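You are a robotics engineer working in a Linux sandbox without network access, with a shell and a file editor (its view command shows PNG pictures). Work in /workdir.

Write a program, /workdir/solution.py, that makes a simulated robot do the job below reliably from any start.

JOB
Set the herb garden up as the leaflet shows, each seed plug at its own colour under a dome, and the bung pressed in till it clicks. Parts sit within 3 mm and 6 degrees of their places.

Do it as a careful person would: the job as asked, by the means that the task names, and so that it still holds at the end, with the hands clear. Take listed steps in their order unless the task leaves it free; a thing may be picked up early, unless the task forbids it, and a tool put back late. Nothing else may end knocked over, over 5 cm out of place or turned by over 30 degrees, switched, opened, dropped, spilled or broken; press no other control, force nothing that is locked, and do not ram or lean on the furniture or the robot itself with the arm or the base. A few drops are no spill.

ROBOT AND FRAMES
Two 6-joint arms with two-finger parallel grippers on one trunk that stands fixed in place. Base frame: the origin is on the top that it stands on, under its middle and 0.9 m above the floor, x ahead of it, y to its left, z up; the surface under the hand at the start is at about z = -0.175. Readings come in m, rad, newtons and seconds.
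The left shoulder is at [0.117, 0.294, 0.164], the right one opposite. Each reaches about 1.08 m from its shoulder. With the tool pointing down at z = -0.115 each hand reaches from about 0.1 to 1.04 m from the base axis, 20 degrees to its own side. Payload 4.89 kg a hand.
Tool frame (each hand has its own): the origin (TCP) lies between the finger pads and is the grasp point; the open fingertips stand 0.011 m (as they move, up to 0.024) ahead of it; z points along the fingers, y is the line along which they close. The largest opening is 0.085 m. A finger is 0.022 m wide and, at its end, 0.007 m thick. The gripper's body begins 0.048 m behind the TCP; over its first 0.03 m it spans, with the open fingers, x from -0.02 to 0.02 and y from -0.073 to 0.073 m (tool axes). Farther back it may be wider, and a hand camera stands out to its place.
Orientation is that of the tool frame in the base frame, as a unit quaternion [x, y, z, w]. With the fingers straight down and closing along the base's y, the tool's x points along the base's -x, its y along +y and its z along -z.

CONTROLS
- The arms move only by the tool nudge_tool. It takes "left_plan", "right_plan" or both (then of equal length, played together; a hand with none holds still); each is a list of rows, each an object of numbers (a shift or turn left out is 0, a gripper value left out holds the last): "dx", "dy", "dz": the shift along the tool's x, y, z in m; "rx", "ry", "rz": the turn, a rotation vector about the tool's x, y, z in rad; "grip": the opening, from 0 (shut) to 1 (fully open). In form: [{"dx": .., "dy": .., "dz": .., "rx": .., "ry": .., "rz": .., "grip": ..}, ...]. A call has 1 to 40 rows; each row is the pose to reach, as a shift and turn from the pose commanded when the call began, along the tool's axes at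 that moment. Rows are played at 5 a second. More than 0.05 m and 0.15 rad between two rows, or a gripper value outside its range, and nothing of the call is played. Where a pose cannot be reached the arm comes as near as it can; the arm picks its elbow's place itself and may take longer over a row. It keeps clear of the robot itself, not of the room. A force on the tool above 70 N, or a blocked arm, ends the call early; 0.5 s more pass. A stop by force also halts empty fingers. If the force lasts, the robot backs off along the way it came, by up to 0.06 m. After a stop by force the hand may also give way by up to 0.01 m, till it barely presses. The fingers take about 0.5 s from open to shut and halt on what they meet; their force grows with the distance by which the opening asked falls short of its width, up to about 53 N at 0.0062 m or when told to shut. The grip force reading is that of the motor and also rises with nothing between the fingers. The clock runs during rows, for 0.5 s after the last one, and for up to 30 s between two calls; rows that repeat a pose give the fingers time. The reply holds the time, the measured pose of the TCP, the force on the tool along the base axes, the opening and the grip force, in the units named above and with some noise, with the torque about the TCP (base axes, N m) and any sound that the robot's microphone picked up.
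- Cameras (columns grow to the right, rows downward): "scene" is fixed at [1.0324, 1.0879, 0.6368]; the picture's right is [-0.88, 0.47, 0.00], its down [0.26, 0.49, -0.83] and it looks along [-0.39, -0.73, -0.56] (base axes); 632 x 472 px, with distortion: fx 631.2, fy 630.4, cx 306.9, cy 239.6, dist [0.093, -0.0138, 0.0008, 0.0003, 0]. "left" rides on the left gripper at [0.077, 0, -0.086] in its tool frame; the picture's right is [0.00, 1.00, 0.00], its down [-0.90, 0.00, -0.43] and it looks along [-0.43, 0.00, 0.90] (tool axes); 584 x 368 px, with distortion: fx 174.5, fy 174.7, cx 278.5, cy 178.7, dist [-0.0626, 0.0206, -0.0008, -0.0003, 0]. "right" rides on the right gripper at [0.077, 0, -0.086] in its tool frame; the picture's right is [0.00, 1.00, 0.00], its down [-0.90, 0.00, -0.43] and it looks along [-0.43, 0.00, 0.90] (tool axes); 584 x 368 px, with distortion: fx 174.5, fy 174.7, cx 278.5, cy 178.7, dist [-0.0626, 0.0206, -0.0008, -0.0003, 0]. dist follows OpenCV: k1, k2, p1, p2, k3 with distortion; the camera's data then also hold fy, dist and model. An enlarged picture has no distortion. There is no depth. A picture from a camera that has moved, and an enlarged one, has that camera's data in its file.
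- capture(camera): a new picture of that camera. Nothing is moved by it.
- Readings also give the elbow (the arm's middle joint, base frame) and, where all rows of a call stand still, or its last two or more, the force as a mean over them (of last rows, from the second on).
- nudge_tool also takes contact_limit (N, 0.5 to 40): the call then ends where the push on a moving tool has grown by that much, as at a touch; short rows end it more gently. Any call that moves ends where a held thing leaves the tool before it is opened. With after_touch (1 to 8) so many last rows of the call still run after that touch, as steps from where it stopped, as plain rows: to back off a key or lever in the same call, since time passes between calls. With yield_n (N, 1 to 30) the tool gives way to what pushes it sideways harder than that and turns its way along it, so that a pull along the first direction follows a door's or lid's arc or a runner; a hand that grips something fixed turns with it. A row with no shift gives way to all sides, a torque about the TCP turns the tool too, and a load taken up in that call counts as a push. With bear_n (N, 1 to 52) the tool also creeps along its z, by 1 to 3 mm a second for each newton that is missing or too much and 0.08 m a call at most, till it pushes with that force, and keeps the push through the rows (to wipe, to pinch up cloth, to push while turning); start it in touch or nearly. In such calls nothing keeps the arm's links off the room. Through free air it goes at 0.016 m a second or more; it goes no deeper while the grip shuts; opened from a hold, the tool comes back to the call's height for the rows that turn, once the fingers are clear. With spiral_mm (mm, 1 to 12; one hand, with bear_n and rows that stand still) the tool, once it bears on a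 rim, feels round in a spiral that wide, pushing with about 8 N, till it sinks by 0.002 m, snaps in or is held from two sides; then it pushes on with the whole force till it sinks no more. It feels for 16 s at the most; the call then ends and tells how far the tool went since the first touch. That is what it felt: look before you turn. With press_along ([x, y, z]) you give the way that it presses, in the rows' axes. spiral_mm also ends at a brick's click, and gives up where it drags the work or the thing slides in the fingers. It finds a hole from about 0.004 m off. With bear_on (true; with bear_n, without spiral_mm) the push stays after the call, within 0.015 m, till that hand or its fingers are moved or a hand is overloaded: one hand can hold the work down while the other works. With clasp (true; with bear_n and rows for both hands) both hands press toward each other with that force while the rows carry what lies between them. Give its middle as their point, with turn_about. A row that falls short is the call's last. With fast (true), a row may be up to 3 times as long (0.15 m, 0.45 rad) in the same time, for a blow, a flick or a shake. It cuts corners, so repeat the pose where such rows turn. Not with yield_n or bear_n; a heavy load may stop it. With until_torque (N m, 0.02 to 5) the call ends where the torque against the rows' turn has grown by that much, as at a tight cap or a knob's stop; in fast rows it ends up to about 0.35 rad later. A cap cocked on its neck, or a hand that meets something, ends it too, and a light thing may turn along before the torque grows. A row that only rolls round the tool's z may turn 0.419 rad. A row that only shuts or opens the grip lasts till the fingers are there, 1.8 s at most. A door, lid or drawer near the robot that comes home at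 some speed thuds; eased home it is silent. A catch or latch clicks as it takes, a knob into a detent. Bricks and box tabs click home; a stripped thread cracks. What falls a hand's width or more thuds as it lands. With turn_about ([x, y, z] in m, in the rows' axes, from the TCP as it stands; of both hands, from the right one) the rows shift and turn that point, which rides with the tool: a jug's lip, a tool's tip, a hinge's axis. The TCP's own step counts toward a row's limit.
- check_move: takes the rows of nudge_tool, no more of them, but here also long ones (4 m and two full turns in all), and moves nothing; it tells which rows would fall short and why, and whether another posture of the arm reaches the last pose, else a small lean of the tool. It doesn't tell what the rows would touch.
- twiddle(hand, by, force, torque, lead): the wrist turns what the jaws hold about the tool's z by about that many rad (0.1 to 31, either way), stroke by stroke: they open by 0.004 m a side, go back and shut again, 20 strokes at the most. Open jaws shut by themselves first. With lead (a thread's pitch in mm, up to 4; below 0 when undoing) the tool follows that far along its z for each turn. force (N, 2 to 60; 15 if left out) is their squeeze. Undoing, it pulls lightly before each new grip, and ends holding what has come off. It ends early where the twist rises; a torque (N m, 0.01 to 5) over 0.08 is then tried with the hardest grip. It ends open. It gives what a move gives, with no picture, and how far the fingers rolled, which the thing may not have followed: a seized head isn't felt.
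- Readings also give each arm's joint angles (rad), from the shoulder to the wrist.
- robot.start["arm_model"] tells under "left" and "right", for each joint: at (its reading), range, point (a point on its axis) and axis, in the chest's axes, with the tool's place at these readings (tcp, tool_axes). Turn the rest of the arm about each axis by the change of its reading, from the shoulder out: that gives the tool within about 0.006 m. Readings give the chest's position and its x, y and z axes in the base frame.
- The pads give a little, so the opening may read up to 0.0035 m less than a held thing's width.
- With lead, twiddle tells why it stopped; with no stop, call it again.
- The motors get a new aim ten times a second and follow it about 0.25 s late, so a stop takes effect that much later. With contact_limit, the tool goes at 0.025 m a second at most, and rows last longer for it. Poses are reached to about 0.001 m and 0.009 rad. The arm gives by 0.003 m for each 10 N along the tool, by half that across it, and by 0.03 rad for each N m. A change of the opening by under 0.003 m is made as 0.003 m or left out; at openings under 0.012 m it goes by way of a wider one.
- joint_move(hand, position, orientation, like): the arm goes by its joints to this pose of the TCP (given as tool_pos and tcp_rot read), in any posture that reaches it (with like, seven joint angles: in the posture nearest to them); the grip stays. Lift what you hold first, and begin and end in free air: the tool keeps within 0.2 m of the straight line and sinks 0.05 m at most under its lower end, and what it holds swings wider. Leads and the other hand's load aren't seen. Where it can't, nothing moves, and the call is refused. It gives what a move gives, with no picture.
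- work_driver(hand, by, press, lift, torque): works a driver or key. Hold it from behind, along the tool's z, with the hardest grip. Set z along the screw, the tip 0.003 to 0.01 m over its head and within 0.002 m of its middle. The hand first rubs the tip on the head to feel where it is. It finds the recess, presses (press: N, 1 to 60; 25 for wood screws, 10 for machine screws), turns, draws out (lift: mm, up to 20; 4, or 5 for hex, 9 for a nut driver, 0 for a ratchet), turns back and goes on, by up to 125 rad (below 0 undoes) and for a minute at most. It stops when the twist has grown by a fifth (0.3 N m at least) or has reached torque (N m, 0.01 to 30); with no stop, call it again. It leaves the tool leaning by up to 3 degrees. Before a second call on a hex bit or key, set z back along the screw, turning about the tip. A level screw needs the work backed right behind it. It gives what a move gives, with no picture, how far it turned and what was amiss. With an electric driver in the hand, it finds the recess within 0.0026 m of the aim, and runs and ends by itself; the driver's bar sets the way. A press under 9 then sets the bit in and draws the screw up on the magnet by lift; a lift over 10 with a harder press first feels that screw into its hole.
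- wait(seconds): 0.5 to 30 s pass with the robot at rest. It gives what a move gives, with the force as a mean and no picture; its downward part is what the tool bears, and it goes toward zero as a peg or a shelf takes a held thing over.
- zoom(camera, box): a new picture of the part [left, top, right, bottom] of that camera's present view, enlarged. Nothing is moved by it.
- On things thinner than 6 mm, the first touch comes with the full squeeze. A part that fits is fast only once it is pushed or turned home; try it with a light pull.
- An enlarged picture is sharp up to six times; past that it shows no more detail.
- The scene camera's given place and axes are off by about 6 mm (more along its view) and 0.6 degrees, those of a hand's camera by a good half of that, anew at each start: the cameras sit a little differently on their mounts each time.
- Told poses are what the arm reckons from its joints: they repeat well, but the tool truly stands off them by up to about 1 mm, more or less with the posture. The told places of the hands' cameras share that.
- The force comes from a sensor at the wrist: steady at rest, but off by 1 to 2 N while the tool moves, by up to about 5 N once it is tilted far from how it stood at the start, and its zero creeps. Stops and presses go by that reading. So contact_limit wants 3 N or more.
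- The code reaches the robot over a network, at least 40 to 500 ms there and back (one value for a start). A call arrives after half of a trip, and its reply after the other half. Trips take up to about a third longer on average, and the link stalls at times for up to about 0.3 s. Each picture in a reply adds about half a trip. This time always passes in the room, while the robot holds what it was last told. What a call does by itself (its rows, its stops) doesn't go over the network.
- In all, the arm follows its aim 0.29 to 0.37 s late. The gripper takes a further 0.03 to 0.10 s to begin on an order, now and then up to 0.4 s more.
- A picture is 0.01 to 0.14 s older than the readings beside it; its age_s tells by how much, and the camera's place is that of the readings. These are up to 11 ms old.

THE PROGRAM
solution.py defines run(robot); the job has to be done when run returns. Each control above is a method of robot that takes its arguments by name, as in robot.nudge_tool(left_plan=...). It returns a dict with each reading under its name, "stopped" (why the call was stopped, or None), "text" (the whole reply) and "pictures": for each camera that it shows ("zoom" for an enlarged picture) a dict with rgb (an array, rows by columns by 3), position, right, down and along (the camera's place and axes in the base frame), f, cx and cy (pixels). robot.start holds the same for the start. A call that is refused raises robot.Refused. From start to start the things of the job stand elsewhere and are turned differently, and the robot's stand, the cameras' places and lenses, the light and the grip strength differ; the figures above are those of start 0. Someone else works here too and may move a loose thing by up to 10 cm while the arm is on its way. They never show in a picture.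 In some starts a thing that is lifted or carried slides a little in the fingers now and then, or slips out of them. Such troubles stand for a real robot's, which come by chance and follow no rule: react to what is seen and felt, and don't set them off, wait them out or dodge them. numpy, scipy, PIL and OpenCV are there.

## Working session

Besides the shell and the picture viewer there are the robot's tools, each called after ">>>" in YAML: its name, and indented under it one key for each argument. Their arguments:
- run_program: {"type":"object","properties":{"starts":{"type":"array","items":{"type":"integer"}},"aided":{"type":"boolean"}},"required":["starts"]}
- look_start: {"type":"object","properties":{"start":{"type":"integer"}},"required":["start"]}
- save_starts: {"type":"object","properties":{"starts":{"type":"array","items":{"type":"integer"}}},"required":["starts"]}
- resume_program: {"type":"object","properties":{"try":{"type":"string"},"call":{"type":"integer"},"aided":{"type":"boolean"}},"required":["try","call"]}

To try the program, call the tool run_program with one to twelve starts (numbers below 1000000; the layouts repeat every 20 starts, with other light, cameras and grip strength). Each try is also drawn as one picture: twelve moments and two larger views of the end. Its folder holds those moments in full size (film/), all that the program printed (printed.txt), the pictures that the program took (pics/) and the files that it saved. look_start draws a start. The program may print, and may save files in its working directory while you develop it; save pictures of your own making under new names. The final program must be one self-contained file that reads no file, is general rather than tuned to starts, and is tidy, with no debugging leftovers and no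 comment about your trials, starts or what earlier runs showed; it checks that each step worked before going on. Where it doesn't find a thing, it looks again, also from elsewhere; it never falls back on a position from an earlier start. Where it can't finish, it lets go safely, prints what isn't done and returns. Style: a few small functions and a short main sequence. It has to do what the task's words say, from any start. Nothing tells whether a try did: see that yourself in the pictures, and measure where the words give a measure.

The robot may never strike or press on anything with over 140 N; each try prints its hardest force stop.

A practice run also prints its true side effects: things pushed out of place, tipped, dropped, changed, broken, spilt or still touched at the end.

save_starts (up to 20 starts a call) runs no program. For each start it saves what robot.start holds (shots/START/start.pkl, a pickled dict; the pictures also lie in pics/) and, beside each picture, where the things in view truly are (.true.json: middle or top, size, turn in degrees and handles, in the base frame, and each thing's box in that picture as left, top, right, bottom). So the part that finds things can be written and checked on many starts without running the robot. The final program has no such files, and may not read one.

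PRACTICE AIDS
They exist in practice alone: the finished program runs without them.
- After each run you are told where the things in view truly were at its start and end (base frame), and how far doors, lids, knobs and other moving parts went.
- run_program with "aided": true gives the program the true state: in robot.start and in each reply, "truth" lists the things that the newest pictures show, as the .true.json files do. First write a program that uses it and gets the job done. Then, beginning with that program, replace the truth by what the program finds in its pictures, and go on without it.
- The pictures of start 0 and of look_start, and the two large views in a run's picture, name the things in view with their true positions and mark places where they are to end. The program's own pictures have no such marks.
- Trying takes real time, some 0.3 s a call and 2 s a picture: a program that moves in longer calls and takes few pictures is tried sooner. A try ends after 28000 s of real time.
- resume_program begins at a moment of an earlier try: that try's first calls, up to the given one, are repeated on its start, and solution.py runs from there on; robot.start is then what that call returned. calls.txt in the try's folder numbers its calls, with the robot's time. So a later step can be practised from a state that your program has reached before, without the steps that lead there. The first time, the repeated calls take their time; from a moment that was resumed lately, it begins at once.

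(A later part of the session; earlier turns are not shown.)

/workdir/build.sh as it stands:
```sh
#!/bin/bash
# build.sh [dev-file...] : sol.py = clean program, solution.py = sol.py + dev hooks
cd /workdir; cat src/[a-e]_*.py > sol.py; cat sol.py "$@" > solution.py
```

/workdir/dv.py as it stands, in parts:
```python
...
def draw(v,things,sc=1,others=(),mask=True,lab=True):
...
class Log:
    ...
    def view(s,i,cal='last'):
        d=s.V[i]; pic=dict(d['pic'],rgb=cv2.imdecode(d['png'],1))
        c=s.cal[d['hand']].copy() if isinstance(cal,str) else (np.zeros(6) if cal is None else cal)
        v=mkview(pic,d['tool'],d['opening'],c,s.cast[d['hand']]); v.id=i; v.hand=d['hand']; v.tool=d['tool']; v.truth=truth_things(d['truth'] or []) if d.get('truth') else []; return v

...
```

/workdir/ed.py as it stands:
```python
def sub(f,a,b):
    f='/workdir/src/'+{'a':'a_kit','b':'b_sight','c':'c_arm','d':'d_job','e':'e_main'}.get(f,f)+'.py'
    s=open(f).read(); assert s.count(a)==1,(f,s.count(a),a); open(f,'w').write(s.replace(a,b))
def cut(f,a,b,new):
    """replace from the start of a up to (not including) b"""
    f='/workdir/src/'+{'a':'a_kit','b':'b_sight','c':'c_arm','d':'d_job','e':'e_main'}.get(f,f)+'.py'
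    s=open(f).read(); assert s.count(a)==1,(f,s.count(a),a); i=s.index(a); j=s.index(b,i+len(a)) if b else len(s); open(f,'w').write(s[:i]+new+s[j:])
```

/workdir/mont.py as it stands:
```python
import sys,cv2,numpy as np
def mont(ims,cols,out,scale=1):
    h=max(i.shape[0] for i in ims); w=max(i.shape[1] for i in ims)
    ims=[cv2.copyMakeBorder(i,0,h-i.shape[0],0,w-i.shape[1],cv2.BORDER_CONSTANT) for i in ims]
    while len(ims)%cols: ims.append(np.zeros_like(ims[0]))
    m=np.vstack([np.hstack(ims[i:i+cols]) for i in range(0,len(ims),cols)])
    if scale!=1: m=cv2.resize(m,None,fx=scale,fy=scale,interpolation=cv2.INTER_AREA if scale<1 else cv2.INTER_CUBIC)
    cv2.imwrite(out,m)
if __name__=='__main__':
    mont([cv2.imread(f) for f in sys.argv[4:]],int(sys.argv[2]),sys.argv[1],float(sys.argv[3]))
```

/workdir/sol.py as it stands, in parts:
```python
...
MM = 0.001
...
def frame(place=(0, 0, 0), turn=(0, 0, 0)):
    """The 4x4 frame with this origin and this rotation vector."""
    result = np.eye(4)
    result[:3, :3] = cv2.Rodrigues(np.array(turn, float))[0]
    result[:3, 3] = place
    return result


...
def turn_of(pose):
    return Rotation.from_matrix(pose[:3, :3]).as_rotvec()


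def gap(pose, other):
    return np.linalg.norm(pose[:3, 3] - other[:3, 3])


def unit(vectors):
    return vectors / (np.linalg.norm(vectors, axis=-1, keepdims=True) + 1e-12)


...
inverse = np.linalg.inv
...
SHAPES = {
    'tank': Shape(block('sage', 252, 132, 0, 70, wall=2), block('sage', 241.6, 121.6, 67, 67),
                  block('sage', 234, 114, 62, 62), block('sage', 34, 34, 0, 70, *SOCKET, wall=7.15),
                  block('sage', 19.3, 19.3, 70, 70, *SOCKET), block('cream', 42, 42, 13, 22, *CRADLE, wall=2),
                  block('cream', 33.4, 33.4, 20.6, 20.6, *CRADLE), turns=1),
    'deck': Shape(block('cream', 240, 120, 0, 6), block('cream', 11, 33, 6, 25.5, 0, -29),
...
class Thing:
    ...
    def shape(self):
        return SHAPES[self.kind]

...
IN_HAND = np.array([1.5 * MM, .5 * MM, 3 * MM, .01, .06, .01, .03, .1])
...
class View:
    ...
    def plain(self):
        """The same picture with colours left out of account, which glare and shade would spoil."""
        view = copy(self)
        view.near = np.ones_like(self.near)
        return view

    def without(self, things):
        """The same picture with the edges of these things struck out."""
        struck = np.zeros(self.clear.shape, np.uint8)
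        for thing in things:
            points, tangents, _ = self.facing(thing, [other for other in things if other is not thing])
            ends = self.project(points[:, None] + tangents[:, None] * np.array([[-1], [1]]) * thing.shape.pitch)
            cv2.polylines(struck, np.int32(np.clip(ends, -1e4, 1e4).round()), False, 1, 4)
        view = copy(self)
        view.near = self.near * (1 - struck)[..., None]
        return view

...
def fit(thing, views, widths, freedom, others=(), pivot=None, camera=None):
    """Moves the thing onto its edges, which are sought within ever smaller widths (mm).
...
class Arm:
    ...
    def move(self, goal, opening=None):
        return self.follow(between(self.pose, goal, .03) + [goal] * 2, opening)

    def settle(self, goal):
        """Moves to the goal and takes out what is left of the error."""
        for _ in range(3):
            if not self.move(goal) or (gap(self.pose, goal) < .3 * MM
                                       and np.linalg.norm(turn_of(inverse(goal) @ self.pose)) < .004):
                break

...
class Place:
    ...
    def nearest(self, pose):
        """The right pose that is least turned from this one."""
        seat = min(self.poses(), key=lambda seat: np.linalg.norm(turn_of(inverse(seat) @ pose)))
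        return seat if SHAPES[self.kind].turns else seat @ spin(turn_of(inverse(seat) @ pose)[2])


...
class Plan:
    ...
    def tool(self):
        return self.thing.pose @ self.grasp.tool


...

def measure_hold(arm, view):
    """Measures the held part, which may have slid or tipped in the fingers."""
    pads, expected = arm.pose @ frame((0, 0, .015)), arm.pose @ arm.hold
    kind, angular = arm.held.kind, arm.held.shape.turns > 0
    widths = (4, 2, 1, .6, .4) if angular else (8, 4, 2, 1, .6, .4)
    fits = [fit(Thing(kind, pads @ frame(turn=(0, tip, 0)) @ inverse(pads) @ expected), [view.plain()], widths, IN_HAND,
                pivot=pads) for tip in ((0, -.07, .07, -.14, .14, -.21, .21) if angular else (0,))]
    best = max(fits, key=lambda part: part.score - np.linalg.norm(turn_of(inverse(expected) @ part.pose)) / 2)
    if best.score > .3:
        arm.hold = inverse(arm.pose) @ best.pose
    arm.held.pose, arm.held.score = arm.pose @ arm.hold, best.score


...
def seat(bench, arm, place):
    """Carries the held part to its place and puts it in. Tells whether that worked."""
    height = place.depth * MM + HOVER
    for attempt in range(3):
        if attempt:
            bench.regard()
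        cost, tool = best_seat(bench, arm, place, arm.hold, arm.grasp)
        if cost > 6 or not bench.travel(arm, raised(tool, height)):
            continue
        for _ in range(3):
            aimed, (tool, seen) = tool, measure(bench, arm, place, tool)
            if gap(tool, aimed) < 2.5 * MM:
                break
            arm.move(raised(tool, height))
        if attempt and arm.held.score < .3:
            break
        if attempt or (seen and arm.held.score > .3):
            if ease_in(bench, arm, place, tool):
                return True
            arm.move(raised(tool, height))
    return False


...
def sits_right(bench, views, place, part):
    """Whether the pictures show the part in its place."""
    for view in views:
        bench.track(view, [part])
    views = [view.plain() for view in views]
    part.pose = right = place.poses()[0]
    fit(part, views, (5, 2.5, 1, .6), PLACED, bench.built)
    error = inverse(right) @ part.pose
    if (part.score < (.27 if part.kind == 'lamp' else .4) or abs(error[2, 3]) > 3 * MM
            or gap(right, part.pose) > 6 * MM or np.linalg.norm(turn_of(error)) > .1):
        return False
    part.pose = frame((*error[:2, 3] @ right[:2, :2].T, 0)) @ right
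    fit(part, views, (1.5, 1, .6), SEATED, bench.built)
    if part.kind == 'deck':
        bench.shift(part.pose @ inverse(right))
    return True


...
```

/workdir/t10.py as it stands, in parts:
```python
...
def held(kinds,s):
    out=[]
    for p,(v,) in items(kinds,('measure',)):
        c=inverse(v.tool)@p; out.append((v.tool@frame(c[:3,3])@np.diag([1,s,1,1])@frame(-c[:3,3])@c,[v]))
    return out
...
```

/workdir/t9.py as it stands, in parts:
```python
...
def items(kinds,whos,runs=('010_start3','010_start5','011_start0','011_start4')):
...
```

View /workdir/v/a.png

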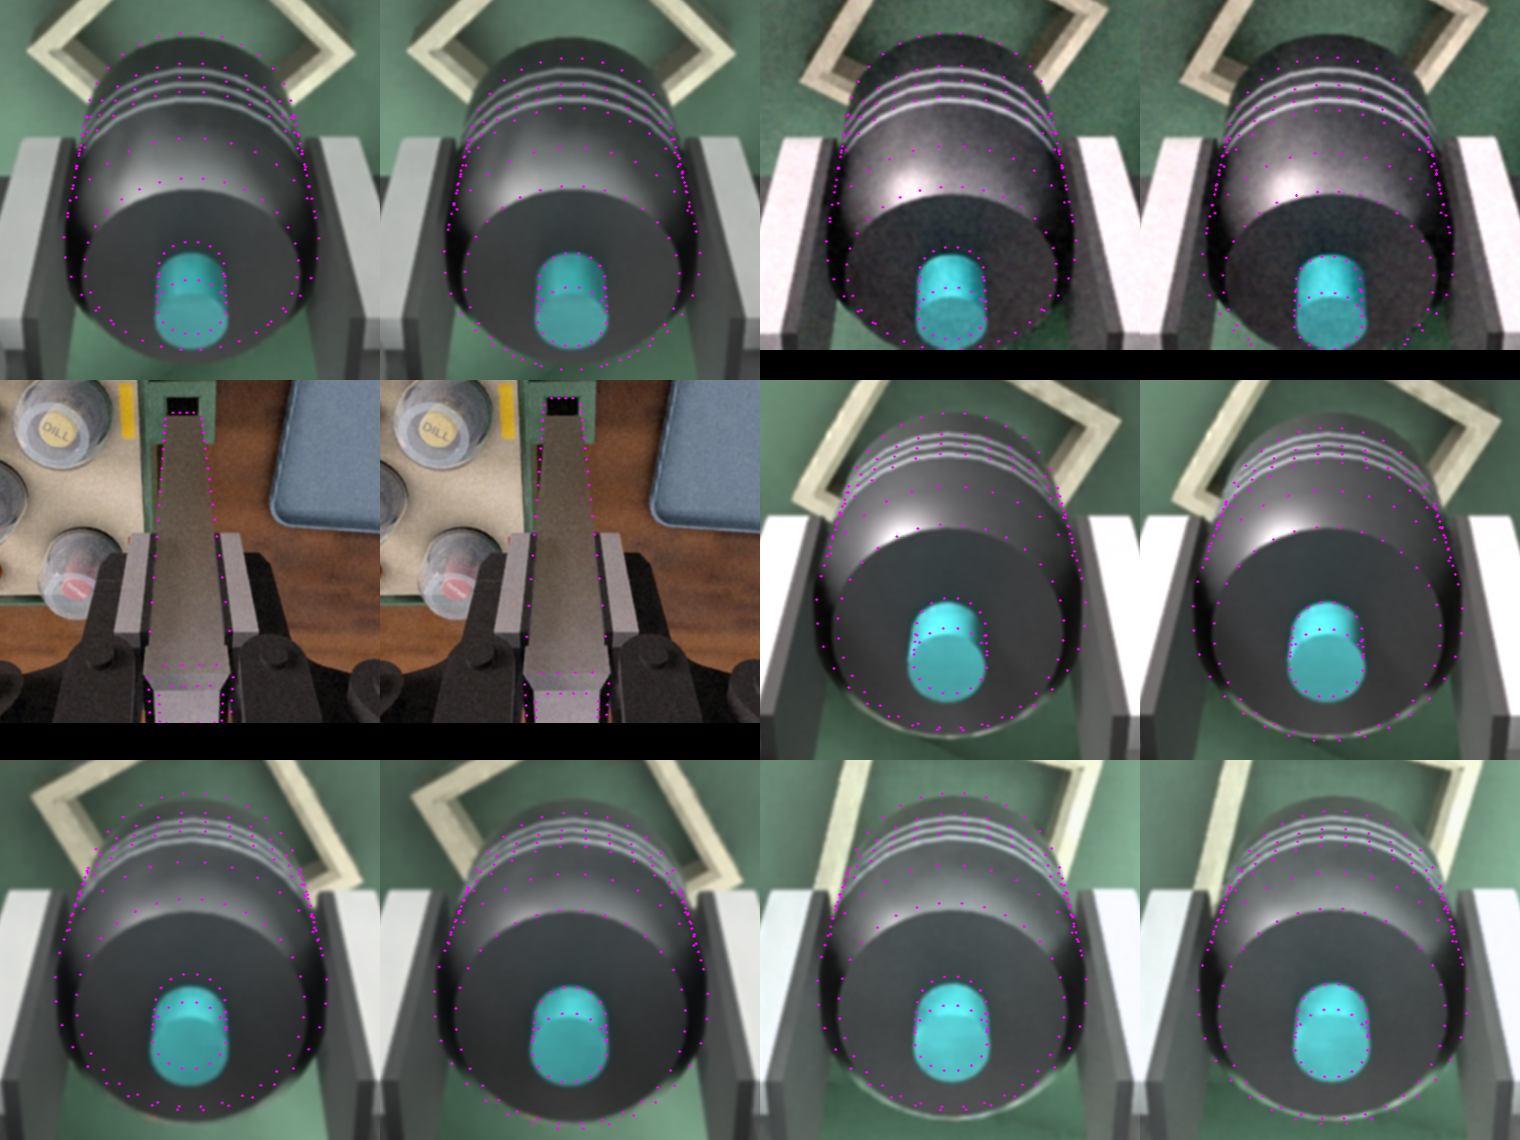

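```bash
cd /workdir && cat > t36.py <<'E'
from dv import *
import os,sys
n=0
for d in sorted(glob.glob('runs/02[2-9]_*')+glob.glob('runs/03*'))[int(sys.argv[1])::2]:
    r=os.path.basename(d); L=Log(r); G={}; tank=None; TK={}
    for f in L.fits:
        if f['kind']=='tank' and f['who'] in('true_camera','regard'): tank=f['pose']
        if f['who']=='measure_hold': G.setdefault(f['views'][0],[]).append(f); TK[f['views'][0]]=tank
        if f['who']=='track' and f['views'][0] in G: TK[f['views'][0]]=[p for k,p in f['others'] if k=='tank'][0]
    for i,fs in G.items():
        e=fs[0]['first']; kind=fs[0]['kind']; v=L.view(i); pads=v.tool@frame((0,0,.015)); ang=SHAPES[kind].turns>0
        if kind in('deck','lamp'): continue
        def go(view,starts):
            fits=[fit(Thing(kind,pads@frame((0,0,dz),(0,tip,0))@inverse(pads)@e),[view],w,IN_HAND,pivot=pads) for tip,dz,w in starts]
            return max(fits,key=lambda p:p.score-np.linalg.norm(turn_of(inverse(e)@p.pose))/2)
        W=(8,4,2,1,.6,.4)
        if ang:
            S=[(t,0,W[1:]) for t in(0,-.07,.07,-.14,.14,-.21,.21)]
            a=go(v.plain(),S); b=go(v.plain().without([Thing('tank',TK[i])]),S)
        else:
            a=go(v.plain(),[(0,0,W)]); b=go(v.plain(),[(0,0,W),(0,0,W[1:]),(0,0,W[2:])])
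        D=lambda p:'t%.1f d%.1f s%.2f'%(np.degrees(np.linalg.norm(turn_of(inverse(e)@p.pose))),np.linalg.norm((p.pose-e)[:2,3])*1000,p.score)
        n+=1
        if np.linalg.norm((a.pose-b.pose)[:2,3])>.8*MM or (kind in('pump','post') and np.linalg.norm((b.pose-e)[:2,3])>2*MM): print(r,kind,i,'A',D(a),'| B',D(b),flush=True)
print(n)
E
export OMP_NUM_THREADS=1; (timeout 570 python t36.py 0 > v/o0.txt 2>&1 &  timeout 570 python t36.py 1 > v/o1.txt 2>&1; wait); sort -k2,2 v/o0.txt v/o1.txt
```

```text
207
223
022_start31 cup 39 A t1.2 d0.6 s0.62 | B t0.5 d1.0 s0.63
023_start28 cup 39 A t1.1 d0.8 s0.61 | B t0.4 d0.4 s0.60
023_start28 cup 48 A t0.6 d0.6 s0.61 | B t0.9 d1.1 s0.65
023_start51 cup 35 A t1.9 d1.5 s0.60 | B t0.3 d0.7 s0.59
023_start51 cup 41 A t1.4 d1.1 s0.55 | B t0.3 d0.4 s0.55
024_start35 cup 31 A t1.4 d1.3 s0.66 | B t0.2 d0.8 s0.66
024_start71 cup 41 A t0.2 d0.6 s0.54 | B t1.5 d1.2 s0.57
025_start38 cup 37 A t1.6 d0.9 s0.60 | B t0.1 d0.5 s0.59
029_start1023 cup 28 A t0.2 d0.6 s0.59 | B t1.3 d0.9 s0.61
029_start1023 cup 31 A t1.5 d1.0 s0.62 | B t0.1 d0.5 s0.62
029_start1043 cup 37 A t1.2 d0.5 s0.62 | B t0.4 d1.9 s0.62
029_start1055 cup 34 A t1.4 d1.0 s0.62 | B t0.1 d0.2 s0.62
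029_start39 cup 31 A t1.2 d1.0 s0.66 | B t0.4 d0.7 s0.66
030_start20 cup 28 A t1.5 d1.1 s0.67 | B t0.1 d0.4 s0.67
030_start20 cup 31 A t1.3 d1.3 s0.67 | B t0.2 d0.7 s0.67
030_start20 cup 34 A t1.3 d0.9 s0.68 | B t0.2 d0.5 s0.68
025_start56 dome 60 A t2.1 d0.7 s0.29 | B t0.4 d0.6 s0.47
022_start34 post 72 A t0.5 d1.2 s0.68 | B t0.6 d0.9 s0.55
024_start36 post 95 A t0.7 d1.5 s0.77 | B t0.6 d0.6 s0.69
024_start71 post 93 A t1.9 d2.8 s0.62 | B t1.9 d2.8 s0.59
024_start71 post 94 A t0.1 d0.5 s0.62 | B t1.1 d2.3 s0.54
025_start23 post 73 A t0.5 d0.9 s0.74 | B t0.4 d0.2 s0.55
025_start38 post 73 A t1.1 d2.0 s0.63 | B t0.0 d0.2 s0.54
029_start1023 post 74 A t0.3 d0.5 s0.65 | B t0.6 d0.7 s0.57
029_start1055 post 77 A t3.6 d7.2 s0.60 | B t0.6 d1.1 s0.43
029_start1055 post 79 A t4.0 d7.8 s0.69 | B t3.8 d7.2 s0.55
029_start39 post 73 A t0.3 d0.5 s0.70 | B t1.0 d2.0 s0.59
029_start39 post 74 A t0.2 d0.4 s0.68 | B t0.7 d0.7 s0.60
030_start20 post 74 A t0.4 d0.8 s0.68 | B t0.7 d1.8 s0.50
030_start22 post 73 A t0.4 d0.0 s0.75 | B t1.0 d2.1 s0.59
030_start24 post 94 A t3.9 d8.2 s0.65 | B t0.6 d0.5 s0.58
030_start24 post 96 A t2.9 d6.0 s0.67 | B t2.9 d6.0 s0.58
022_start33 pump 16 A t0.3 d0.5 s0.67 | B t0.6 d0.7 s0.67
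022_start34 pump 16 A t0.5 d0.7 s0.67 | B t0.8 d0.3 s0.69
023_start28 pump 20 A t5.6 d4.5 s0.59 | B t0.4 d0.2 s0.69
024_start36 pump 17 A t0.5 d0.6 s0.68 | B t0.3 d0.4 s0.69
025_start56 pump 17 A t1.6 d1.4 s0.58 | B t0.5 d0.6 s0.59
029_start1055 pump 17 A t6.0 d4.5 s0.53 | B t0.2 d0.5 s0.65
029_start39 pump 17 A t3.2 d2.5 s0.66 | B t0.1 d0.5 s0.67
030_start20 pump 17 A t2.7 d2.8 s0.69 | B t0.7 d0.5 s0.68
030_start22 pump 17 A t3.4 d3.0 s0.66 | B t0.2 d0.7 s0.68
030_start22 red 46 A t1.0 d1.4 s0.31 | B t0.5 d0.2 s0.60
```

```bash
cd /workdir && python - <<'E'
from ed import *
sub('b','''    def without(self, things):
        """The same picture with the edges of these things struck out."""''','''    def without(self, things, cover=()):
        """The same picture with the edges of these things struck out, as far as they show past the cover."""''')
sub('b',"[other for other in things if other is not thing])\n            ends","[other for other in (*things, *cover) if other is not thing])\n            ends")
E
./build.sh dev.py
cat > t36.py <<'E'
from dv import *
import os,sys
n=0
HOST={'post':'tank','deck':'tank','pump':'tank','lamp':'post','cup':'deck','bung':'deck'}
for d in sorted(glob.glob('runs/02[2-9]_*')+glob.glob('runs/03*'))[int(sys.argv[1])::2]:
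    r=os.path.basename(d); L=Log(r); G={}; tank=None; TK={}
    for f in L.fits:
        if f['kind']=='tank' and f['who'] in('true_camera','regard'): tank=f['pose']
        if f['who']=='measure_hold': G.setdefault(f['views'][0],[]).append(f); TK[f['views'][0]]=[('tank',tank)]
        if f['who']=='track' and f['views'][0] in G: TK[f['views'][0]]=f['others'][:-1]+[('deck',f['first'])]
    for i,fs in G.items():
        e=fs[0]['first']; kind=fs[0]['kind']; v=L.view(i); pads=v.tool@frame((0,0,.015)); ang=SHAPES[kind].turns>0
        host=min([Thing(k,p) for k,p in TK[i] if k==HOST.get(kind,'cup')],key=lambda t:gap(t.pose,e))
        def go(view,starts):
            fits=[fit(Thing(kind,pads@frame((0,0,dz),(0,tip,0))@inverse(pads)@e),[view],w,IN_HAND,pivot=pads) for tip,dz,w in starts]
            return max(fits,key=lambda p:p.score-np.linalg.norm(turn_of(inverse(e)@p.pose))/2)
        W=(8,4,2,1,.6,.4)
        S=[(t,0,W[1:]) for t in(0,-.07,.07,-.14,.14,-.21,.21)] if ang else [(0,0,W),(0,0,W[1:]),(0,0,W[2:])]
        a=go(v.plain(),S); b=go(v.plain().without([host],[Thing(kind,e)]),S)
        D=lambda p:'t%.1f d%.1f s%.2f'%(np.degrees(np.linalg.norm(turn_of(inverse(e)@p.pose))),np.linalg.norm((p.pose-e)[:2,3])*1000,p.score)
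        n+=1
        if np.linalg.norm((a.pose-b.pose)[:2,3])>.8*MM or np.linalg.norm(turn_of(inverse(a.pose)@b.pose))>.02 or b.score<.38: print(r,kind,i,'B',D(a),'| C',D(b),flush=True)
print(n)
E
export OMP_NUM_THREADS=1; (timeout 570 python t36.py 0 > v/o0.txt 2>&1 &  timeout 570 python t36.py 1 > v/o1.txt 2>&1; wait); sort -k2,2 v/o0.txt v/o1.txt
```

```text
230
250
030_start22 blue 52 B t0.5 d0.1 s0.62 | C t0.4 d1.1 s0.38
023_start51 bung 94 B t2.1 d1.0 s0.60 | C t0.8 d0.8 s0.51
024_start36 bung 72 B t0.8 d1.6 s0.23 | C t2.0 d1.9 s0.20
024_start36 bung 74 B t1.1 d0.2 s0.23 | C t1.9 d1.3 s0.15
024_start36 bung 92 B t1.1 d0.4 s0.67 | C t0.1 d0.3 s0.58
022_start32 cup 36 B t1.1 d0.8 s0.57 | C t0.4 d0.6 s0.56
022_start34 cup 24 B t1.1 d0.8 s0.62 | C t0.1 d0.4 s0.59
023_start29 cup 31 B t1.2 d1.5 s0.67 | C t0.3 d1.0 s0.63
023_start51 cup 32 B t1.2 d1.1 s0.57 | C t0.1 d0.6 s0.55
023_start51 cup 35 B t0.3 d0.7 s0.59 | C t1.5 d1.4 s0.58
023_start51 cup 41 B t0.3 d0.4 s0.55 | C t1.3 d1.1 s0.55
024_start30 cup 37 B t0.9 d1.2 s0.63 | C t0.5 d0.5 s0.57
024_start36 cup 34 B t0.6 d2.4 s0.58 | C t0.9 d1.1 s0.58
024_start71 cup 38 B t1.5 d1.4 s0.62 | C t0.1 d0.9 s0.59
024_start71 cup 44 B t1.5 d1.4 s0.60 | C t0.0 d0.7 s0.60
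025_start38 cup 34 B t0.1 d0.3 s0.60 | C t1.3 d1.0 s0.59
029_start1023 cup 37 B t1.6 d0.4 s0.60 | C t0.6 d2.0 s0.56
029_start1043 cup 37 B t0.4 d1.9 s0.62 | C t1.1 d0.6 s0.62
029_start1055 cup 25 B t0.1 d0.0 s0.59 | C t1.2 d1.0 s0.59
029_start1055 cup 28 B t0.3 d0.2 s0.58 | C t1.3 d1.3 s0.58
029_start1055 cup 34 B t0.1 d0.2 s0.62 | C t1.4 d1.0 s0.58
029_start1055 cup 37 B t1.8 d1.4 s0.63 | C t0.2 d0.3 s0.61
029_start39 cup 31 B t0.4 d0.7 s0.66 | C t1.2 d1.0 s0.65
029_start1043 green 41 B t0.4 d1.0 s0.36 | C t0.4 d1.0 s0.38
030_start22 green 40 B t0.8 d1.3 s0.34 | C t0.4 d1.1 s0.35
022_start34 lamp 78 B t1.6 d0.3 s0.49 | C t1.0 d0.1 s0.48
024_start36 lamp 98 B t3.0 d0.2 s0.49 | C t0.3 d0.3 s0.56
025_start38 lamp 76 B t0.3 d0.2 s0.51 | C t1.7 d0.3 s0.50
030_start21 lamp 89 B t4.2 d0.2 s0.43 | C t0.9 d0.2 s0.59
030_start21 lamp 90 B t0.4 d0.4 s0.38 | C t7.5 d1.8 s0.46
030_start24 lamp 99 B t0.5 d0.1 s0.51 | C t1.8 d0.4 s0.53
022_start34 post 72 B t0.5 d1.2 s0.68 | C t0.1 d0.6 s0.60
023_start29 post 78 B t0.5 d0.3 s0.65 | C t0.4 d0.8 s0.57
024_start35 post 73 B t0.8 d1.2 s0.71 | C t1.8 d3.5 s0.64
024_start36 post 95 B t0.7 d1.5 s0.77 | C t0.8 d1.3 s0.70
024_start71 post 94 B t0.1 d0.5 s0.62 | C t1.1 d2.3 s0.60
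029_start1023 post 74 B t0.3 d0.5 s0.65 | C t0.6 d0.7 s0.59
029_start1055 post 77 B t3.6 d7.2 s0.60 | C t0.6 d1.2 s0.49
029_start39 post 74 B t0.2 d0.4 s0.68 | C t0.7 d0.7 s0.64
030_start24 post 94 B t3.9 d8.2 s0.65 | C t0.2 d0.2 s0.57
022_start33 pump 16 B t0.6 d0.7 s0.67 | C t0.3 d0.5 s0.64
025_start38 red 46 B t0.3 d0.7 s0.37 | C t0.3 d0.7 s0.38
025_start56 red 51 B t0.3 d0.2 s0.37 | C t0.0 d0.1 s0.37
```

```bash
cd /workdir && python - <<'E'
from ed import *
sub('b','''    def without(self, things, cover=()):
        """The same picture with the edges of these things struck out, as far as they show past the cover."""''','''    def without(self, things):
        """The same picture with the edges of these things struck out."""''')
sub('b',"[other for other in (*things, *cover) if other is not thing])\n            ends","[other for other in things if other is not thing])\n            ends")
E
./build.sh dev.py
cat > t37.py <<'E'
from dv import *
import os,sys
ims=[]
for d in sorted(glob.glob('runs/02[2-9]_*')+glob.glob('runs/03*')):
    r=os.path.basename(d); L=Log(r); G={}
    for f in L.fits:
        if f['who']=='measure_hold' and f['kind']=='lamp': G.setdefault(f['views'][0],[]).append(f)
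    for i,fs in G.items():
        e=fs[0]['first']; kind=fs[0]['kind']; v=L.view(i); pads=v.tool@frame((0,0,.015))
        def go(view,starts):
            fits=[fit(Thing(kind,pads@frame((0,0,dz),(0,tip,0))@inverse(pads)@e),[view],w,IN_HAND,pivot=pads) for tip,dz,w in starts]
            return max(fits,key=lambda p:p.score-np.linalg.norm(turn_of(inverse(e)@p.pose))/2)
        W=(8,4,2,1,.6,.4); T=(0,-.07,.07,-.14,.14,-.21,.21)
        a=go(v.plain(),[(t,0,W[1:]) for t in T]); b=go(v.plain(),[(t,0,W[2:]) for t in T])
        D=lambda p:'t%5.1f d%.1f z%4.1f s%.2f'%(np.degrees(turn_of(inverse(e)@p.pose)[0]),np.linalg.norm((p.pose-e)[:2,3])*1000,(p.pose-e)[2,3]*1000,p.score)
        print(r,kind,i,'wide',D(a),'| narrow',D(b),flush=True)
        if (r,i) in(('030_start21',89),('030_start21',90),('024_start36',98)): ims.append(np.hstack([cv2.resize(draw(v,[t],1,mask=False),(700,440)) for t in(a,b)]))
cv2.imwrite('v/a.png',np.vstack(ims))
E
python t37.py; sed -n '/^== lamp/,$p' runs/030_start21/dev.txt | sed "s/!! {'hardest.*//" | cut -c1-150
```

```text
022_start31 lamp 118 wide t -1.1 d0.6 z-0.8 s0.74 | narrow t -0.5 d0.5 z-0.9 s0.74
022_start31 lamp 120 wide t  0.4 d0.2 z-0.5 s0.74 | narrow t  1.6 d0.3 z 0.3 s0.73
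022_start32 lamp 75 wide t  1.9 d0.2 z 0.3 s0.53 | narrow t  2.5 d0.7 z 0.4 s0.53
022_start33 lamp 75 wide t -1.7 d0.6 z 0.2 s0.54 | narrow t  0.3 d0.4 z 0.2 s0.56
022_start34 lamp 78 wide t -1.6 d0.3 z-0.0 s0.49 | narrow t -1.5 d0.4 z 0.0 s0.50
023_start26 lamp 78 wide t -0.2 d0.2 z-0.1 s0.56 | narrow t -0.1 d0.2 z-0.1 s0.55
023_start28 lamp 98 wide t  3.9 d2.7 z-0.6 s0.45 | narrow t-12.3 d4.8 z-0.2 s0.57
023_start28 lamp 99 wide t -3.5 d1.6 z-0.1 s0.49 | narrow t -2.7 d1.1 z-0.4 s0.51
023_start28 lamp 101 wide t -1.4 d0.2 z-0.7 s0.54 | narrow t -3.7 d0.8 z-0.5 s0.55
023_start29 lamp 81 wide t -1.5 d0.4 z 0.1 s0.55 | narrow t -1.3 d0.3 z 0.1 s0.55
024_start30 lamp 77 wide t  0.7 d0.1 z 0.5 s0.50 | narrow t  0.4 d0.2 z 0.5 s0.53
024_start35 lamp 83 wide t -0.6 d0.4 z-0.3 s0.50 | narrow t -0.3 d0.1 z-0.2 s0.40
024_start36 lamp 98 wide t -3.0 d0.2 z-1.1 s0.49 | narrow t -0.3 d0.3 z-0.2 s0.56
024_start71 lamp 97 wide t  1.0 d0.5 z 1.1 s0.71 | narrow t  0.2 d0.3 z 0.9 s0.70
024_start71 lamp 99 wide t  0.5 d0.1 z 0.2 s0.72 | narrow t -0.1 d0.4 z-0.2 s0.71
025_start23 lamp 76 wide t -0.3 d0.2 z-0.8 s0.65 | narrow t -0.4 d0.2 z-0.8 s0.66
025_start38 lamp 76 wide t  0.3 d0.2 z 0.2 s0.51 | narrow t -0.6 d0.4 z 0.0 s0.50
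025_start56 lamp 100 wide t  0.6 d0.3 z-0.6 s0.45 | narrow t  0.8 d0.2 z-0.7 s0.46
029_start1023 lamp 77 wide t -0.8 d0.2 z-0.2 s0.57 | narrow t -0.1 d0.1 z-0.4 s0.56
029_start1043 lamp 83 wide t -0.3 d0.2 z 0.5 s0.54 | narrow t -0.4 d0.3 z 0.4 s0.53
029_start1055 lamp 82 wide t  1.1 d0.1 z 0.2 s0.53 | narrow t  1.2 d0.0 z 0.2 s0.53
029_start39 lamp 77 wide t -1.3 d0.7 z-0.2 s0.51 | narrow t -1.6 d0.3 z-0.2 s0.48
030_start20 lamp 77 wide t -1.1 d0.5 z-0.3 s0.49 | narrow t  0.1 d0.0 z-0.3 s0.50
030_start21 lamp 89 wide t -4.2 d0.2 z-2.5 s0.43 | narrow t -0.9 d0.2 z-0.6 s0.59
030_start21 lamp 90 wide t  0.4 d0.4 z 0.4 s0.38 | narrow t  0.1 d0.1 z 0.2 s0.41
030_start22 lamp 76 wide t  0.5 d0.2 z 0.9 s0.51 | narrow t  0.2 d0.4 z 0.5 s0.50
030_start24 lamp 99 wide t  0.5 d0.1 z 0.4 s0.51 | narrow t -1.6 d0.4 z-0.3 s0.53
== lamp (0, 0, 125) cpu 251 call 495
  plan cost 0.01 right (504.5 -400.2 -170.7) y94 t0.0 tool [504.5 -400.2 -142.2] y4 l0 of 1 
  fit inspect lamp [88] (505.0 -400.4 -170.4) y94 t0.0 s0.72 moved [0.5 -0.2 0.4] [0.0 0.0 0.0] 
  #503 t1178 right contact_limit=4 [504.9 -400.7 -141.7] F [-1.0 -1.0 -0.1] open 40.0 0.1  
  #504 t1179 right  [504.8 -400.7 -141.7] F [-1.2 -1.1 0.4] open 30.0 46.2  
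  hold lamp [89] (489.5 -30.7 37.7) y73 t4.2 s0.43 moved [0.1 -0.2 -2.5] [-4.2 -0.0 -0.1]
  fit track deck [89] (568.2 -54.9 -112.8) y73 t0.0 s0.69/0.84 moved [0.0 -0.7 0.0] [0.0 0.0 0.0] 
  fit measure post [89] (489.5 -30.7 -129.8) y73 t0.0 s0.64 moved [0.0 0.2 0.0] [-0.0 -0.0 -0.0] 
  hold lamp [90] (489.0 -30.5 40.2) y73 t0.5 s0.38 moved [-0.4 -0.0 0.4] [0.4 -0.0 0.0]
  fit track deck [90] (568.5 -54.6 -112.8) y73 t0.0 s0.70/0.85 moved [0.3 0.3 0.0] [0.0 0.0 -0.0] 
  fit measure post [90] (489.9 -30.6 -129.8) y73 t0.1 s0.61 moved [0.1 -0.2 0.0] [-0.0 0.0 0.0] 
  #510 t1191 right contact_limit=8 [492.0 -31.1 49.9] F [-1.0 -0.2 -1.0] open 30.0 46.2  
  #514 t1199 right contact_limit=5 [492.2 -30.9 24.6] F [0.5 -0.8 0.8] open 30.0 46.1 touch 
  eased lamp True off [0.5 0.0 -1.3]
  #515 t1200 right  [492.2 -31.0 24.5] F [-0.4 -0.3 0.1] open 39.6 0.0  
  #519 t1211 right contact_limit=18 [489.8 -29.7 46.0] F [-0.9 -0.6 2.2] open 0.0 43.4 touch 
  fit track deck [91] (568.3 -54.7 -112.8) y73 t0.0 s0.73/0.89 moved [-0.2 -0.1 0.0] [0.0 0.0 0.1] 
  fit sits_right lamp [91] (493.6 -30.8 -5.0) y74 t1.7 s0.55 moved [4.1 -0.0 -0.2] [1.7 -0.2 0.4] 
  fit sits_right lamp [91] (493.2 -30.7 -4.8) y74 t0.1 s0.49 moved [-0.4 0.1 0.0] [0.0 -0.0 0.5] 
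  sits lamp True in tank (1.2 78.8 170.0) y0 t0.1
END t 1225 tank (568.4 -54.4 -174.8) y73 t0.0
```

View /workdir/v/a.png

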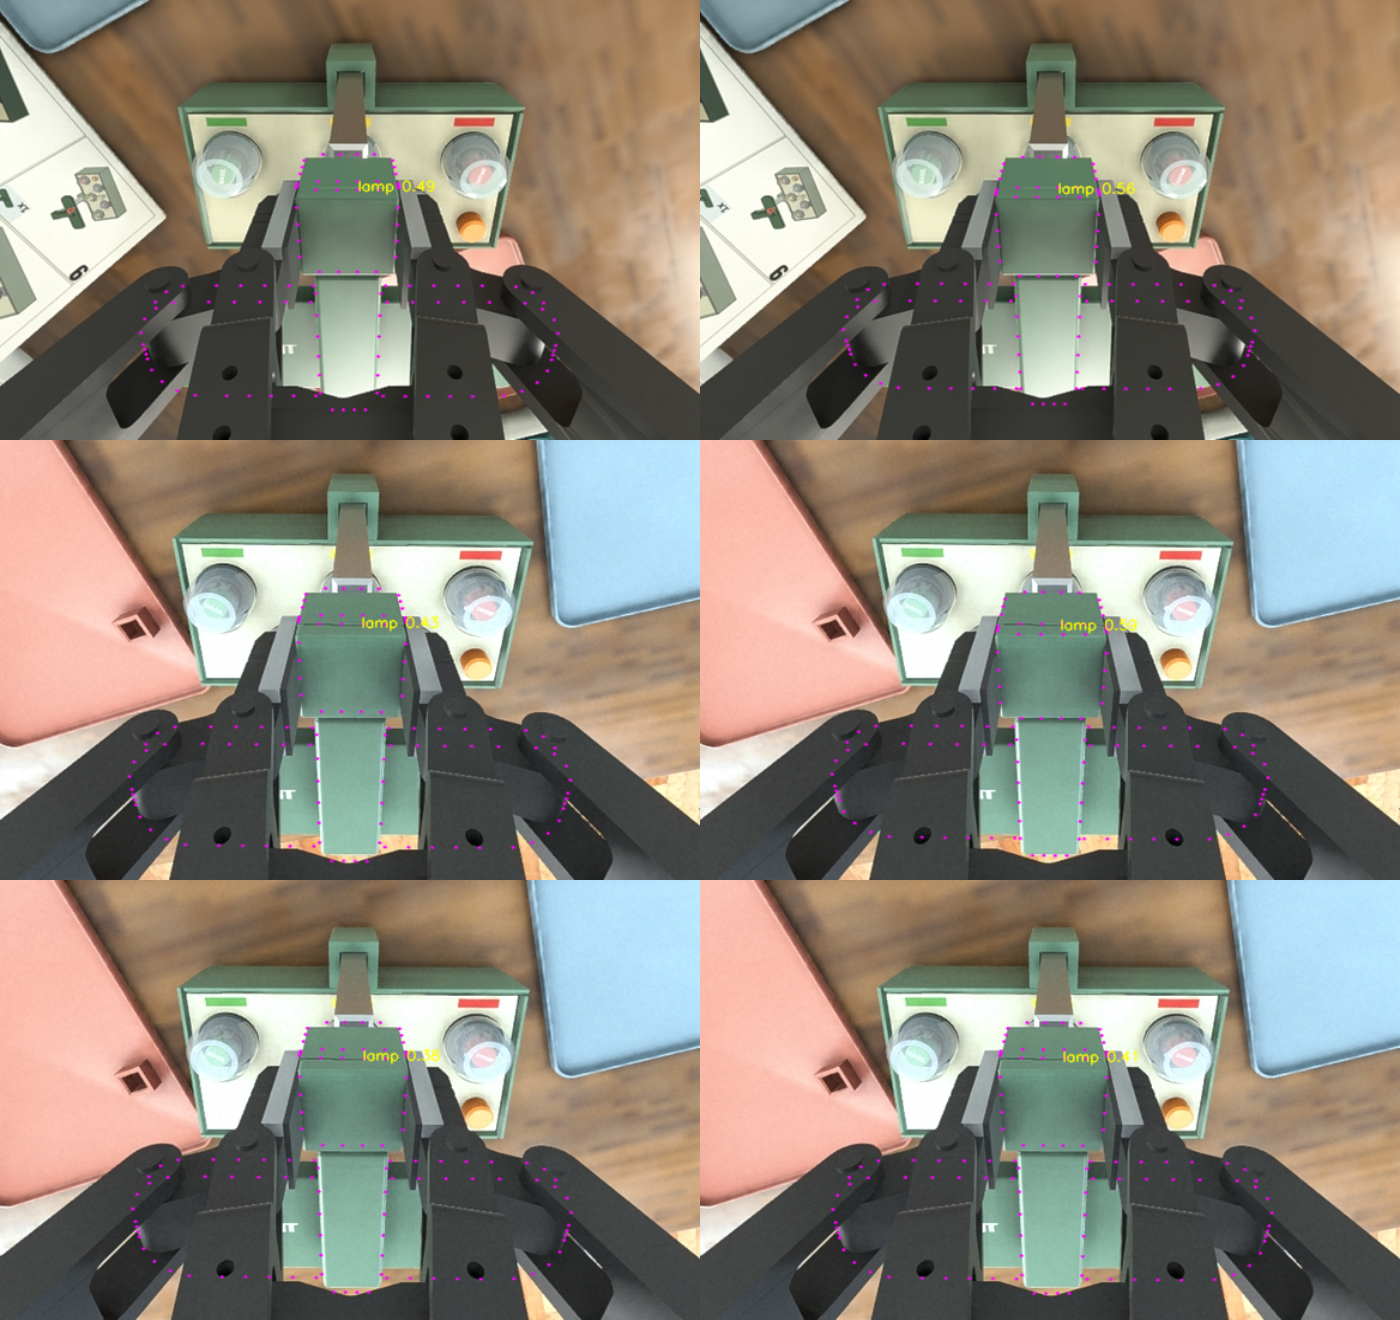

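```bash
cd /workdir && python - <<'E'
from ed import *
cut('e','def measure_hold(arm, view):','    best = max(fits','''def measure_hold(arm, view):
    """Measures the held part, which may have slid or tipped in the fingers. The best of several searches counts."""
    pads, expected = arm.pose @ frame((0, 0, .015)), arm.pose @ arm.hold
    tips, widths = (0,), [(2,), (4, 2), (8, 4, 2)]
    if arm.held.shape.turns:
        tips, widths = (0, -.07, .07, -.14, .14, -.21, .21), widths[:2]
    fits = [fit(Thing(arm.held.kind, pads @ frame(turn=(0, tip, 0)) @ inverse(pads) @ expected), [view.plain()],
                (*coarse, 1, .6, .4), IN_HAND, pivot=pads) for tip, coarse in product(tips, widths)]
''')
sub('e',"part.score - np.linalg.norm(turn_of(inverse(expected) @ part.pose)) / 2","part.score - skew(expected, part.pose) / 2")
sub('e',"if gap(tool, aimed) < 2.5 * MM:","if gap(tool, aimed) < 2.5 * MM and skew(tool, aimed) < .03:")
sub('e',"key=lambda seat: np.linalg.norm(turn_of(inverse(seat) @ pose)))","key=lambda seat: skew(seat, pose))")
sub('e',"or np.linalg.norm(turn_of(error)) > .1):","or skew(right, part.pose) > .1):")
sub('c',"""            if not self.move(goal) or (gap(self.pose, goal) < .3 * MM
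                                       and np.linalg.norm(turn_of(inverse(goal) @ self.pose)) < .004):""","""            if not self.move(goal) or (gap(self.pose, goal) < .3 * MM and skew(self.pose, goal) < .004):""")
sub('a','''def unit(vectors):''','''def skew(pose, other):
    return np.linalg.norm(turn_of(inverse(pose) @ other))


def unit(vectors):''')
E
./build.sh dev.py; awk 'length>120' src/*.py; python -c "import sol, solution"; grep -n "turn_of" sol.py
```

```text
53:def turn_of(pose):
62:    return np.linalg.norm(turn_of(inverse(pose) @ other))
661:    turn = turn_of(change)
667:    return dict(zip(('dx', 'dy', 'dz', 'rx', 'ry', 'rz'), np.r_[change[:3, 3], turn_of(change)].tolist()))
741:                         turn_of(spin(-heading(pose)) @ pose @ DOWN)]
1219:        return seat if SHAPES[self.kind].turns else seat @ spin(turn_of(inverse(seat) @ pose)[2])
```

>>> run_program:
  starts: [25,27,37,91]

```text
start 25: the program ran to its end; ended at 1251 s after 554 calls; force stops 0; side effects: none; picture: runs/031_start25/film.png
truly, at the start (base frame, m): herb garden tank middle [0.588, -0.048, -0.14], turned -10.0 degrees; little water pump middle [0.618, -0.21, -0.149], turned 93.0 degrees; planting deck middle [0.421, -0.32, -0.158], turned 93.0 degrees; black net cup middle [0.404, 0.209, -0.15], turned 90.0 degrees; basil seed plug middle [0.478, 0.337, -0.144], turned 90.0 degrees; clear sprouting dome middle [0.404, 0.401, -0.154], turned 90.0 degrees; black net cup middle [0.404, 0.337, -0.15], turned 90.0 degrees; chive seed plug middle [0.846, 0.254, -0.148], turned 43.0 degrees; clear sprouting dome middle [0.478, 0.209, -0.154], turned 90.0 degrees; black net cup middle [0.478, 0.273, -0.15], turned 90.0 degrees; dill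 seed plug middle [0.404, 0.273, -0.144], turned 90.0 degrees; clear sprouting dome middle [0.552, 0.337, -0.154], turned 90.0 degrees; black net cup middle [0.478, 0.401, -0.15], turned 90.0 degrees; mint seed plug middle [0.601, 0.285, -0.144], turned -51.0 degrees; clear sprouting dome middle [0.626, 0.209, -0.154], turned 90.0 degrees; black net cup middle [0.552, 0.209, -0.15], turned 90.0 degrees
truly, at the end (base frame, m): herb garden tank middle [0.588, -0.048, -0.14], turned -10.0 degrees; little water pump middle [0.525, -0.054, -0.141], turned 158.0 degrees; planting deck middle [0.584, -0.065, -0.1], turned -10.0 degrees; black net cup middle [0.534, -0.083, -0.116], turned 67.0 degrees; basil seed plug middle [0.496, -0.027, -0.106], turned 70.0 degrees; clear sprouting dome middle [0.497, -0.027, -0.087], turned 34.0 degrees; black net cup middle [0.588, -0.042, -0.116], turned 49.0 degrees; chive seed plug middle [0.535, -0.084, -0.106], turned 3.0 degrees; clear sprouting dome middle [0.679, -0.057, -0.087], turned 81.0 degrees; black net cup middle [0.679, -0.057, -0.116], turned 53.0 degrees; dill seed plug middle [0.588, -0.042, -0.106], turned 140.0 degrees; clear sprouting dome middle [0.534, -0.084, -0.087], turned 65.0 degrees; black net cup middle [0.497, -0.027, -0.116], turned 49.0 degrees; mint seed plug middle [0.625, -0.1, -0.106], turned -1.0 degrees; clear sprouting dome middle [0.625, -0.1, -0.087], turned 81.0 degrees; black net cup middle [0.625, -0.1, -0.116], turned 81.0 degrees
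real 2107 s cpu 265 s

start 27: the program ran to its end; ended at 1163 s after 478 calls; force stops 0; side effects: none; picture: runs/031_start27/film.png
truly, at the start (base frame, m): herb garden tank middle [0.591, -0.074, -0.14], turned -179.0 degrees; little water pump middle [0.626, -0.259, -0.149], turned 91.0 degrees; planting deck middle [0.425, -0.362, -0.158], turned 91.0 degrees; black net cup middle [0.404, 0.159, -0.15], turned 90.0 degrees; basil seed plug middle [0.478, 0.287, -0.144], turned 90.0 degrees; clear sprouting dome middle [0.404, 0.351, -0.154], turned 90.0 degrees; black net cup middle [0.404, 0.287, -0.15], turned 90.0 degrees; chive seed plug middle [0.786, 0.233, -0.148], turned -89.0 degrees; clear sprouting dome middle [0.478, 0.159, -0.154], turned 90.0 degrees; black net cup middle [0.478, 0.223, -0.15], turned 90.0 degrees; dill seed plug middle [0.404, 0.223, -0.144], turned 90.0 degrees; clear sprouting dome middle [0.552, 0.287, -0.154], turned 90.0 degrees; black net cup middle [0.478, 0.351, -0.15], turned 90.0 degrees; mint seed plug middle [0.552, 0.223, -0.144], turned 90.0 degrees; clear sprouting dome middle [0.626, 0.159, -0.154], turned 90.0 degrees; black net cup middle [0.552, 0.159, -0.15], turned 90.0 degrees
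truly, at the end (base frame, m): herb garden tank middle [0.591, -0.074, -0.14], turned -179.0 degrees; little water pump middle [0.65, -0.057, -0.141], turned -119.0 degrees; planting deck middle [0.59, -0.057, -0.1], turned -179.0 degrees; black net cup middle [0.544, -0.033, -0.116], turned 78.0 degrees; basil seed plug middle [0.683, -0.08, -0.106], turned 61.0 degrees; clear sprouting dome middle [0.683, -0.081, -0.087], turned 45.0 degrees; black net cup middle [0.499, -0.083, -0.116], turned 63.0 degrees; chive seed plug middle [0.636, -0.032, -0.106], turned -118.0 degrees; clear sprouting dome middle [0.636, -0.031, -0.087], turned 92.0 degrees; black net cup middle [0.59, -0.082, -0.116], turned 79.0 degrees; dill seed plug middle [0.591, -0.082, -0.106], turned 77.0 degrees; clear sprouting dome middle [0.499, -0.083, -0.087], turned 62.0 degrees; black net cup middle [0.683, -0.08, -0.116], turned 45.0 degrees; mint seed plug middle [0.544, -0.033, -0.106], turned 61.0 degrees; clear sprouting dome middle [0.544, -0.033, -0.087], turned 107.0 degrees; black net cup middle [0.636, -0.031, -0.116], turned 78.0 degrees
real 1941 s cpu 195 s

start 37: the program ran to its end; ended at 1205 s after 503 calls; force stops 0; side effects: none; picture: runs/031_start37/film.png
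truly, at the start (base frame, m): herb garden tank middle [0.571, 0.154, -0.14], turned -72.0 degrees; little water pump middle [0.637, -0.044, -0.149], turned 90.0 degrees; planting deck middle [0.435, -0.146, -0.158], turned 90.0 degrees; black net cup middle [0.404, 0.359, -0.15], turned 90.0 degrees; basil seed plug middle [0.478, 0.487, -0.144], turned 90.0 degrees; clear sprouting dome middle [0.404, 0.551, -0.154], turned 90.0 degrees; black net cup middle [0.404, 0.487, -0.15], turned 90.0 degrees; chive seed plug middle [0.717, 0.468, -0.148], turned -153.0 degrees; clear sprouting dome middle [0.478, 0.359, -0.154], turned 90.0 degrees; black net cup middle [0.478, 0.423, -0.15], turned 90.0 degrees; dill seed plug middle [0.404, 0.423, -0.144], turned 90.0 degrees; clear sprouting dome middle [0.552, 0.487, -0.154], turned 90.0 degrees; black net cup middle [0.478, 0.551, -0.15], turned 90.0 degrees; mint seed plug middle [0.56, 0.411, -0.144], turned -93.0 degrees; clear sprouting dome middle [0.626, 0.359, -0.154], turned 90.0 degrees; black net cup middle [0.552, 0.359, -0.15], turned 90.0 degrees
truly, at the end (base frame, m): herb garden tank middle [0.571, 0.154, -0.14], turned -72.0 degrees; little water pump middle [0.537, 0.206, -0.141], turned 94.0 degrees; planting deck middle [0.555, 0.15, -0.1], turned -72.0 degrees; black net cup middle [0.579, 0.156, -0.116], turned 61.0 degrees; basil seed plug middle [0.55, 0.245, -0.106], turned 63.0 degrees; clear sprouting dome middle [0.545, 0.098, -0.087], turned -12.0 degrees; black net cup middle [0.545, 0.098, -0.116], turned 48.0 degrees; chive seed plug middle [0.517, 0.185, -0.106], turned -180.0 degrees; clear sprouting dome middle [0.551, 0.245, -0.087], turned 77.0 degrees; black net cup middle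 [0.55, 0.245, -0.116], turned 31.0 degrees; dill seed plug middle [0.579, 0.156, -0.106], turned 48.0 degrees; clear sprouting dome middle [0.606, 0.069, -0.087], turned 32.0 degrees; black net cup middle [0.516, 0.185, -0.116], turned 48.0 degrees; mint seed plug middle [0.545, 0.098, -0.106], turned -119.0 degrees; clear sprouting dome middle [0.579, 0.156, -0.087], turned 78.0 degrees; black net cup middle [0.606, 0.069, -0.116], turned 31.0 degrees
real 2014 s cpu 206 s

start 91: the program ran to its end; ended at 1290 s after 551 calls; force stops 0; side effects: none; picture: runs/031_start91/film.png
truly, at the start (base frame, m): herb garden tank middle [0.253, 0.08, 0.035], turned 15.0 degrees; little water pump middle [0.207, 0.308, 0.026], turned -92.0 degrees; planting deck middle [0.412, 0.4, 0.017], turned -92.0 degrees; black net cup middle [0.446, -0.109, 0.025], turned -90.0 degrees; basil seed plug middle [0.372, -0.237, 0.031], turned -90.0 degrees; clear sprouting dome middle [0.446, -0.301, 0.021], turned -90.0 degrees; black net cup middle [0.446, -0.237, 0.025], turned -90.0 degrees; chive seed plug middle [0.059, -0.157, 0.027], turned 56.0 degrees; clear sprouting dome middle [0.372, -0.109, 0.021], turned -90.0 degrees; black net cup middle [0.372, -0.173, 0.025], turned -90.0 degrees; dill seed plug middle [0.446, -0.173, 0.031], turned -90.0 degrees; clear sprouting dome middle [0.298, -0.237, 0.021], turned -90.0 degrees; black net cup middle [0.372, -0.301, 0.025], turned -90.0 degrees; mint seed plug middle [0.27, -0.181, 0.031], turned -34.0 degrees; black net cup middle [0.298, -0.109, 0.025], turned -90.0 degrees; thyme seed plug middle [0.298, -0.301, 0.031], turned -90.0 degrees
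truly, at the end (base frame, m): herb garden tank middle [0.336, 0.05, 0.035], turned 13.0 degrees; little water pump middle [0.281, 0.02, 0.034], turned 81.0 degrees; planting deck middle [0.339, 0.034, 0.075], turned 13.0 degrees; black net cup middle [0.389, 0.02, 0.059], turned -77.0 degrees; basil seed plug middle [0.243, 0.036, 0.069], turned -47.0 degrees; clear sprouting dome middle [0.244, 0.036, 0.088], turned -47.0 degrees; chive seed plug middle [0.301, -0.002, 0.069], turned 99.0 degrees; clear sprouting dome middle [0.423, 0.078, 0.088], turned -77.0 degrees; black net cup middle [0.422, 0.078, 0.059], turned -64.0 degrees; clear sprouting dome middle [0.333, 0.057, 0.088], turned -48.0 degrees; black net cup middle [0.243, 0.036, 0.059], turned -58.0 degrees; mint seed plug middle [0.389, 0.019, 0.069], turned -22.0 degrees; clear sprouting dome middle [0.302, -0.002, 0.088], turned -108.0 degrees; black net cup middle [0.301, -0.002, 0.059], turned -77.0 degrees; thyme seed plug middle [0.422, 0.078, 0.069], turned -47.0 degrees; clear sprouting dome middle [0.389, 0.02, 0.088], turned -62.0 degrees
real 2079 s cpu 279 s
```

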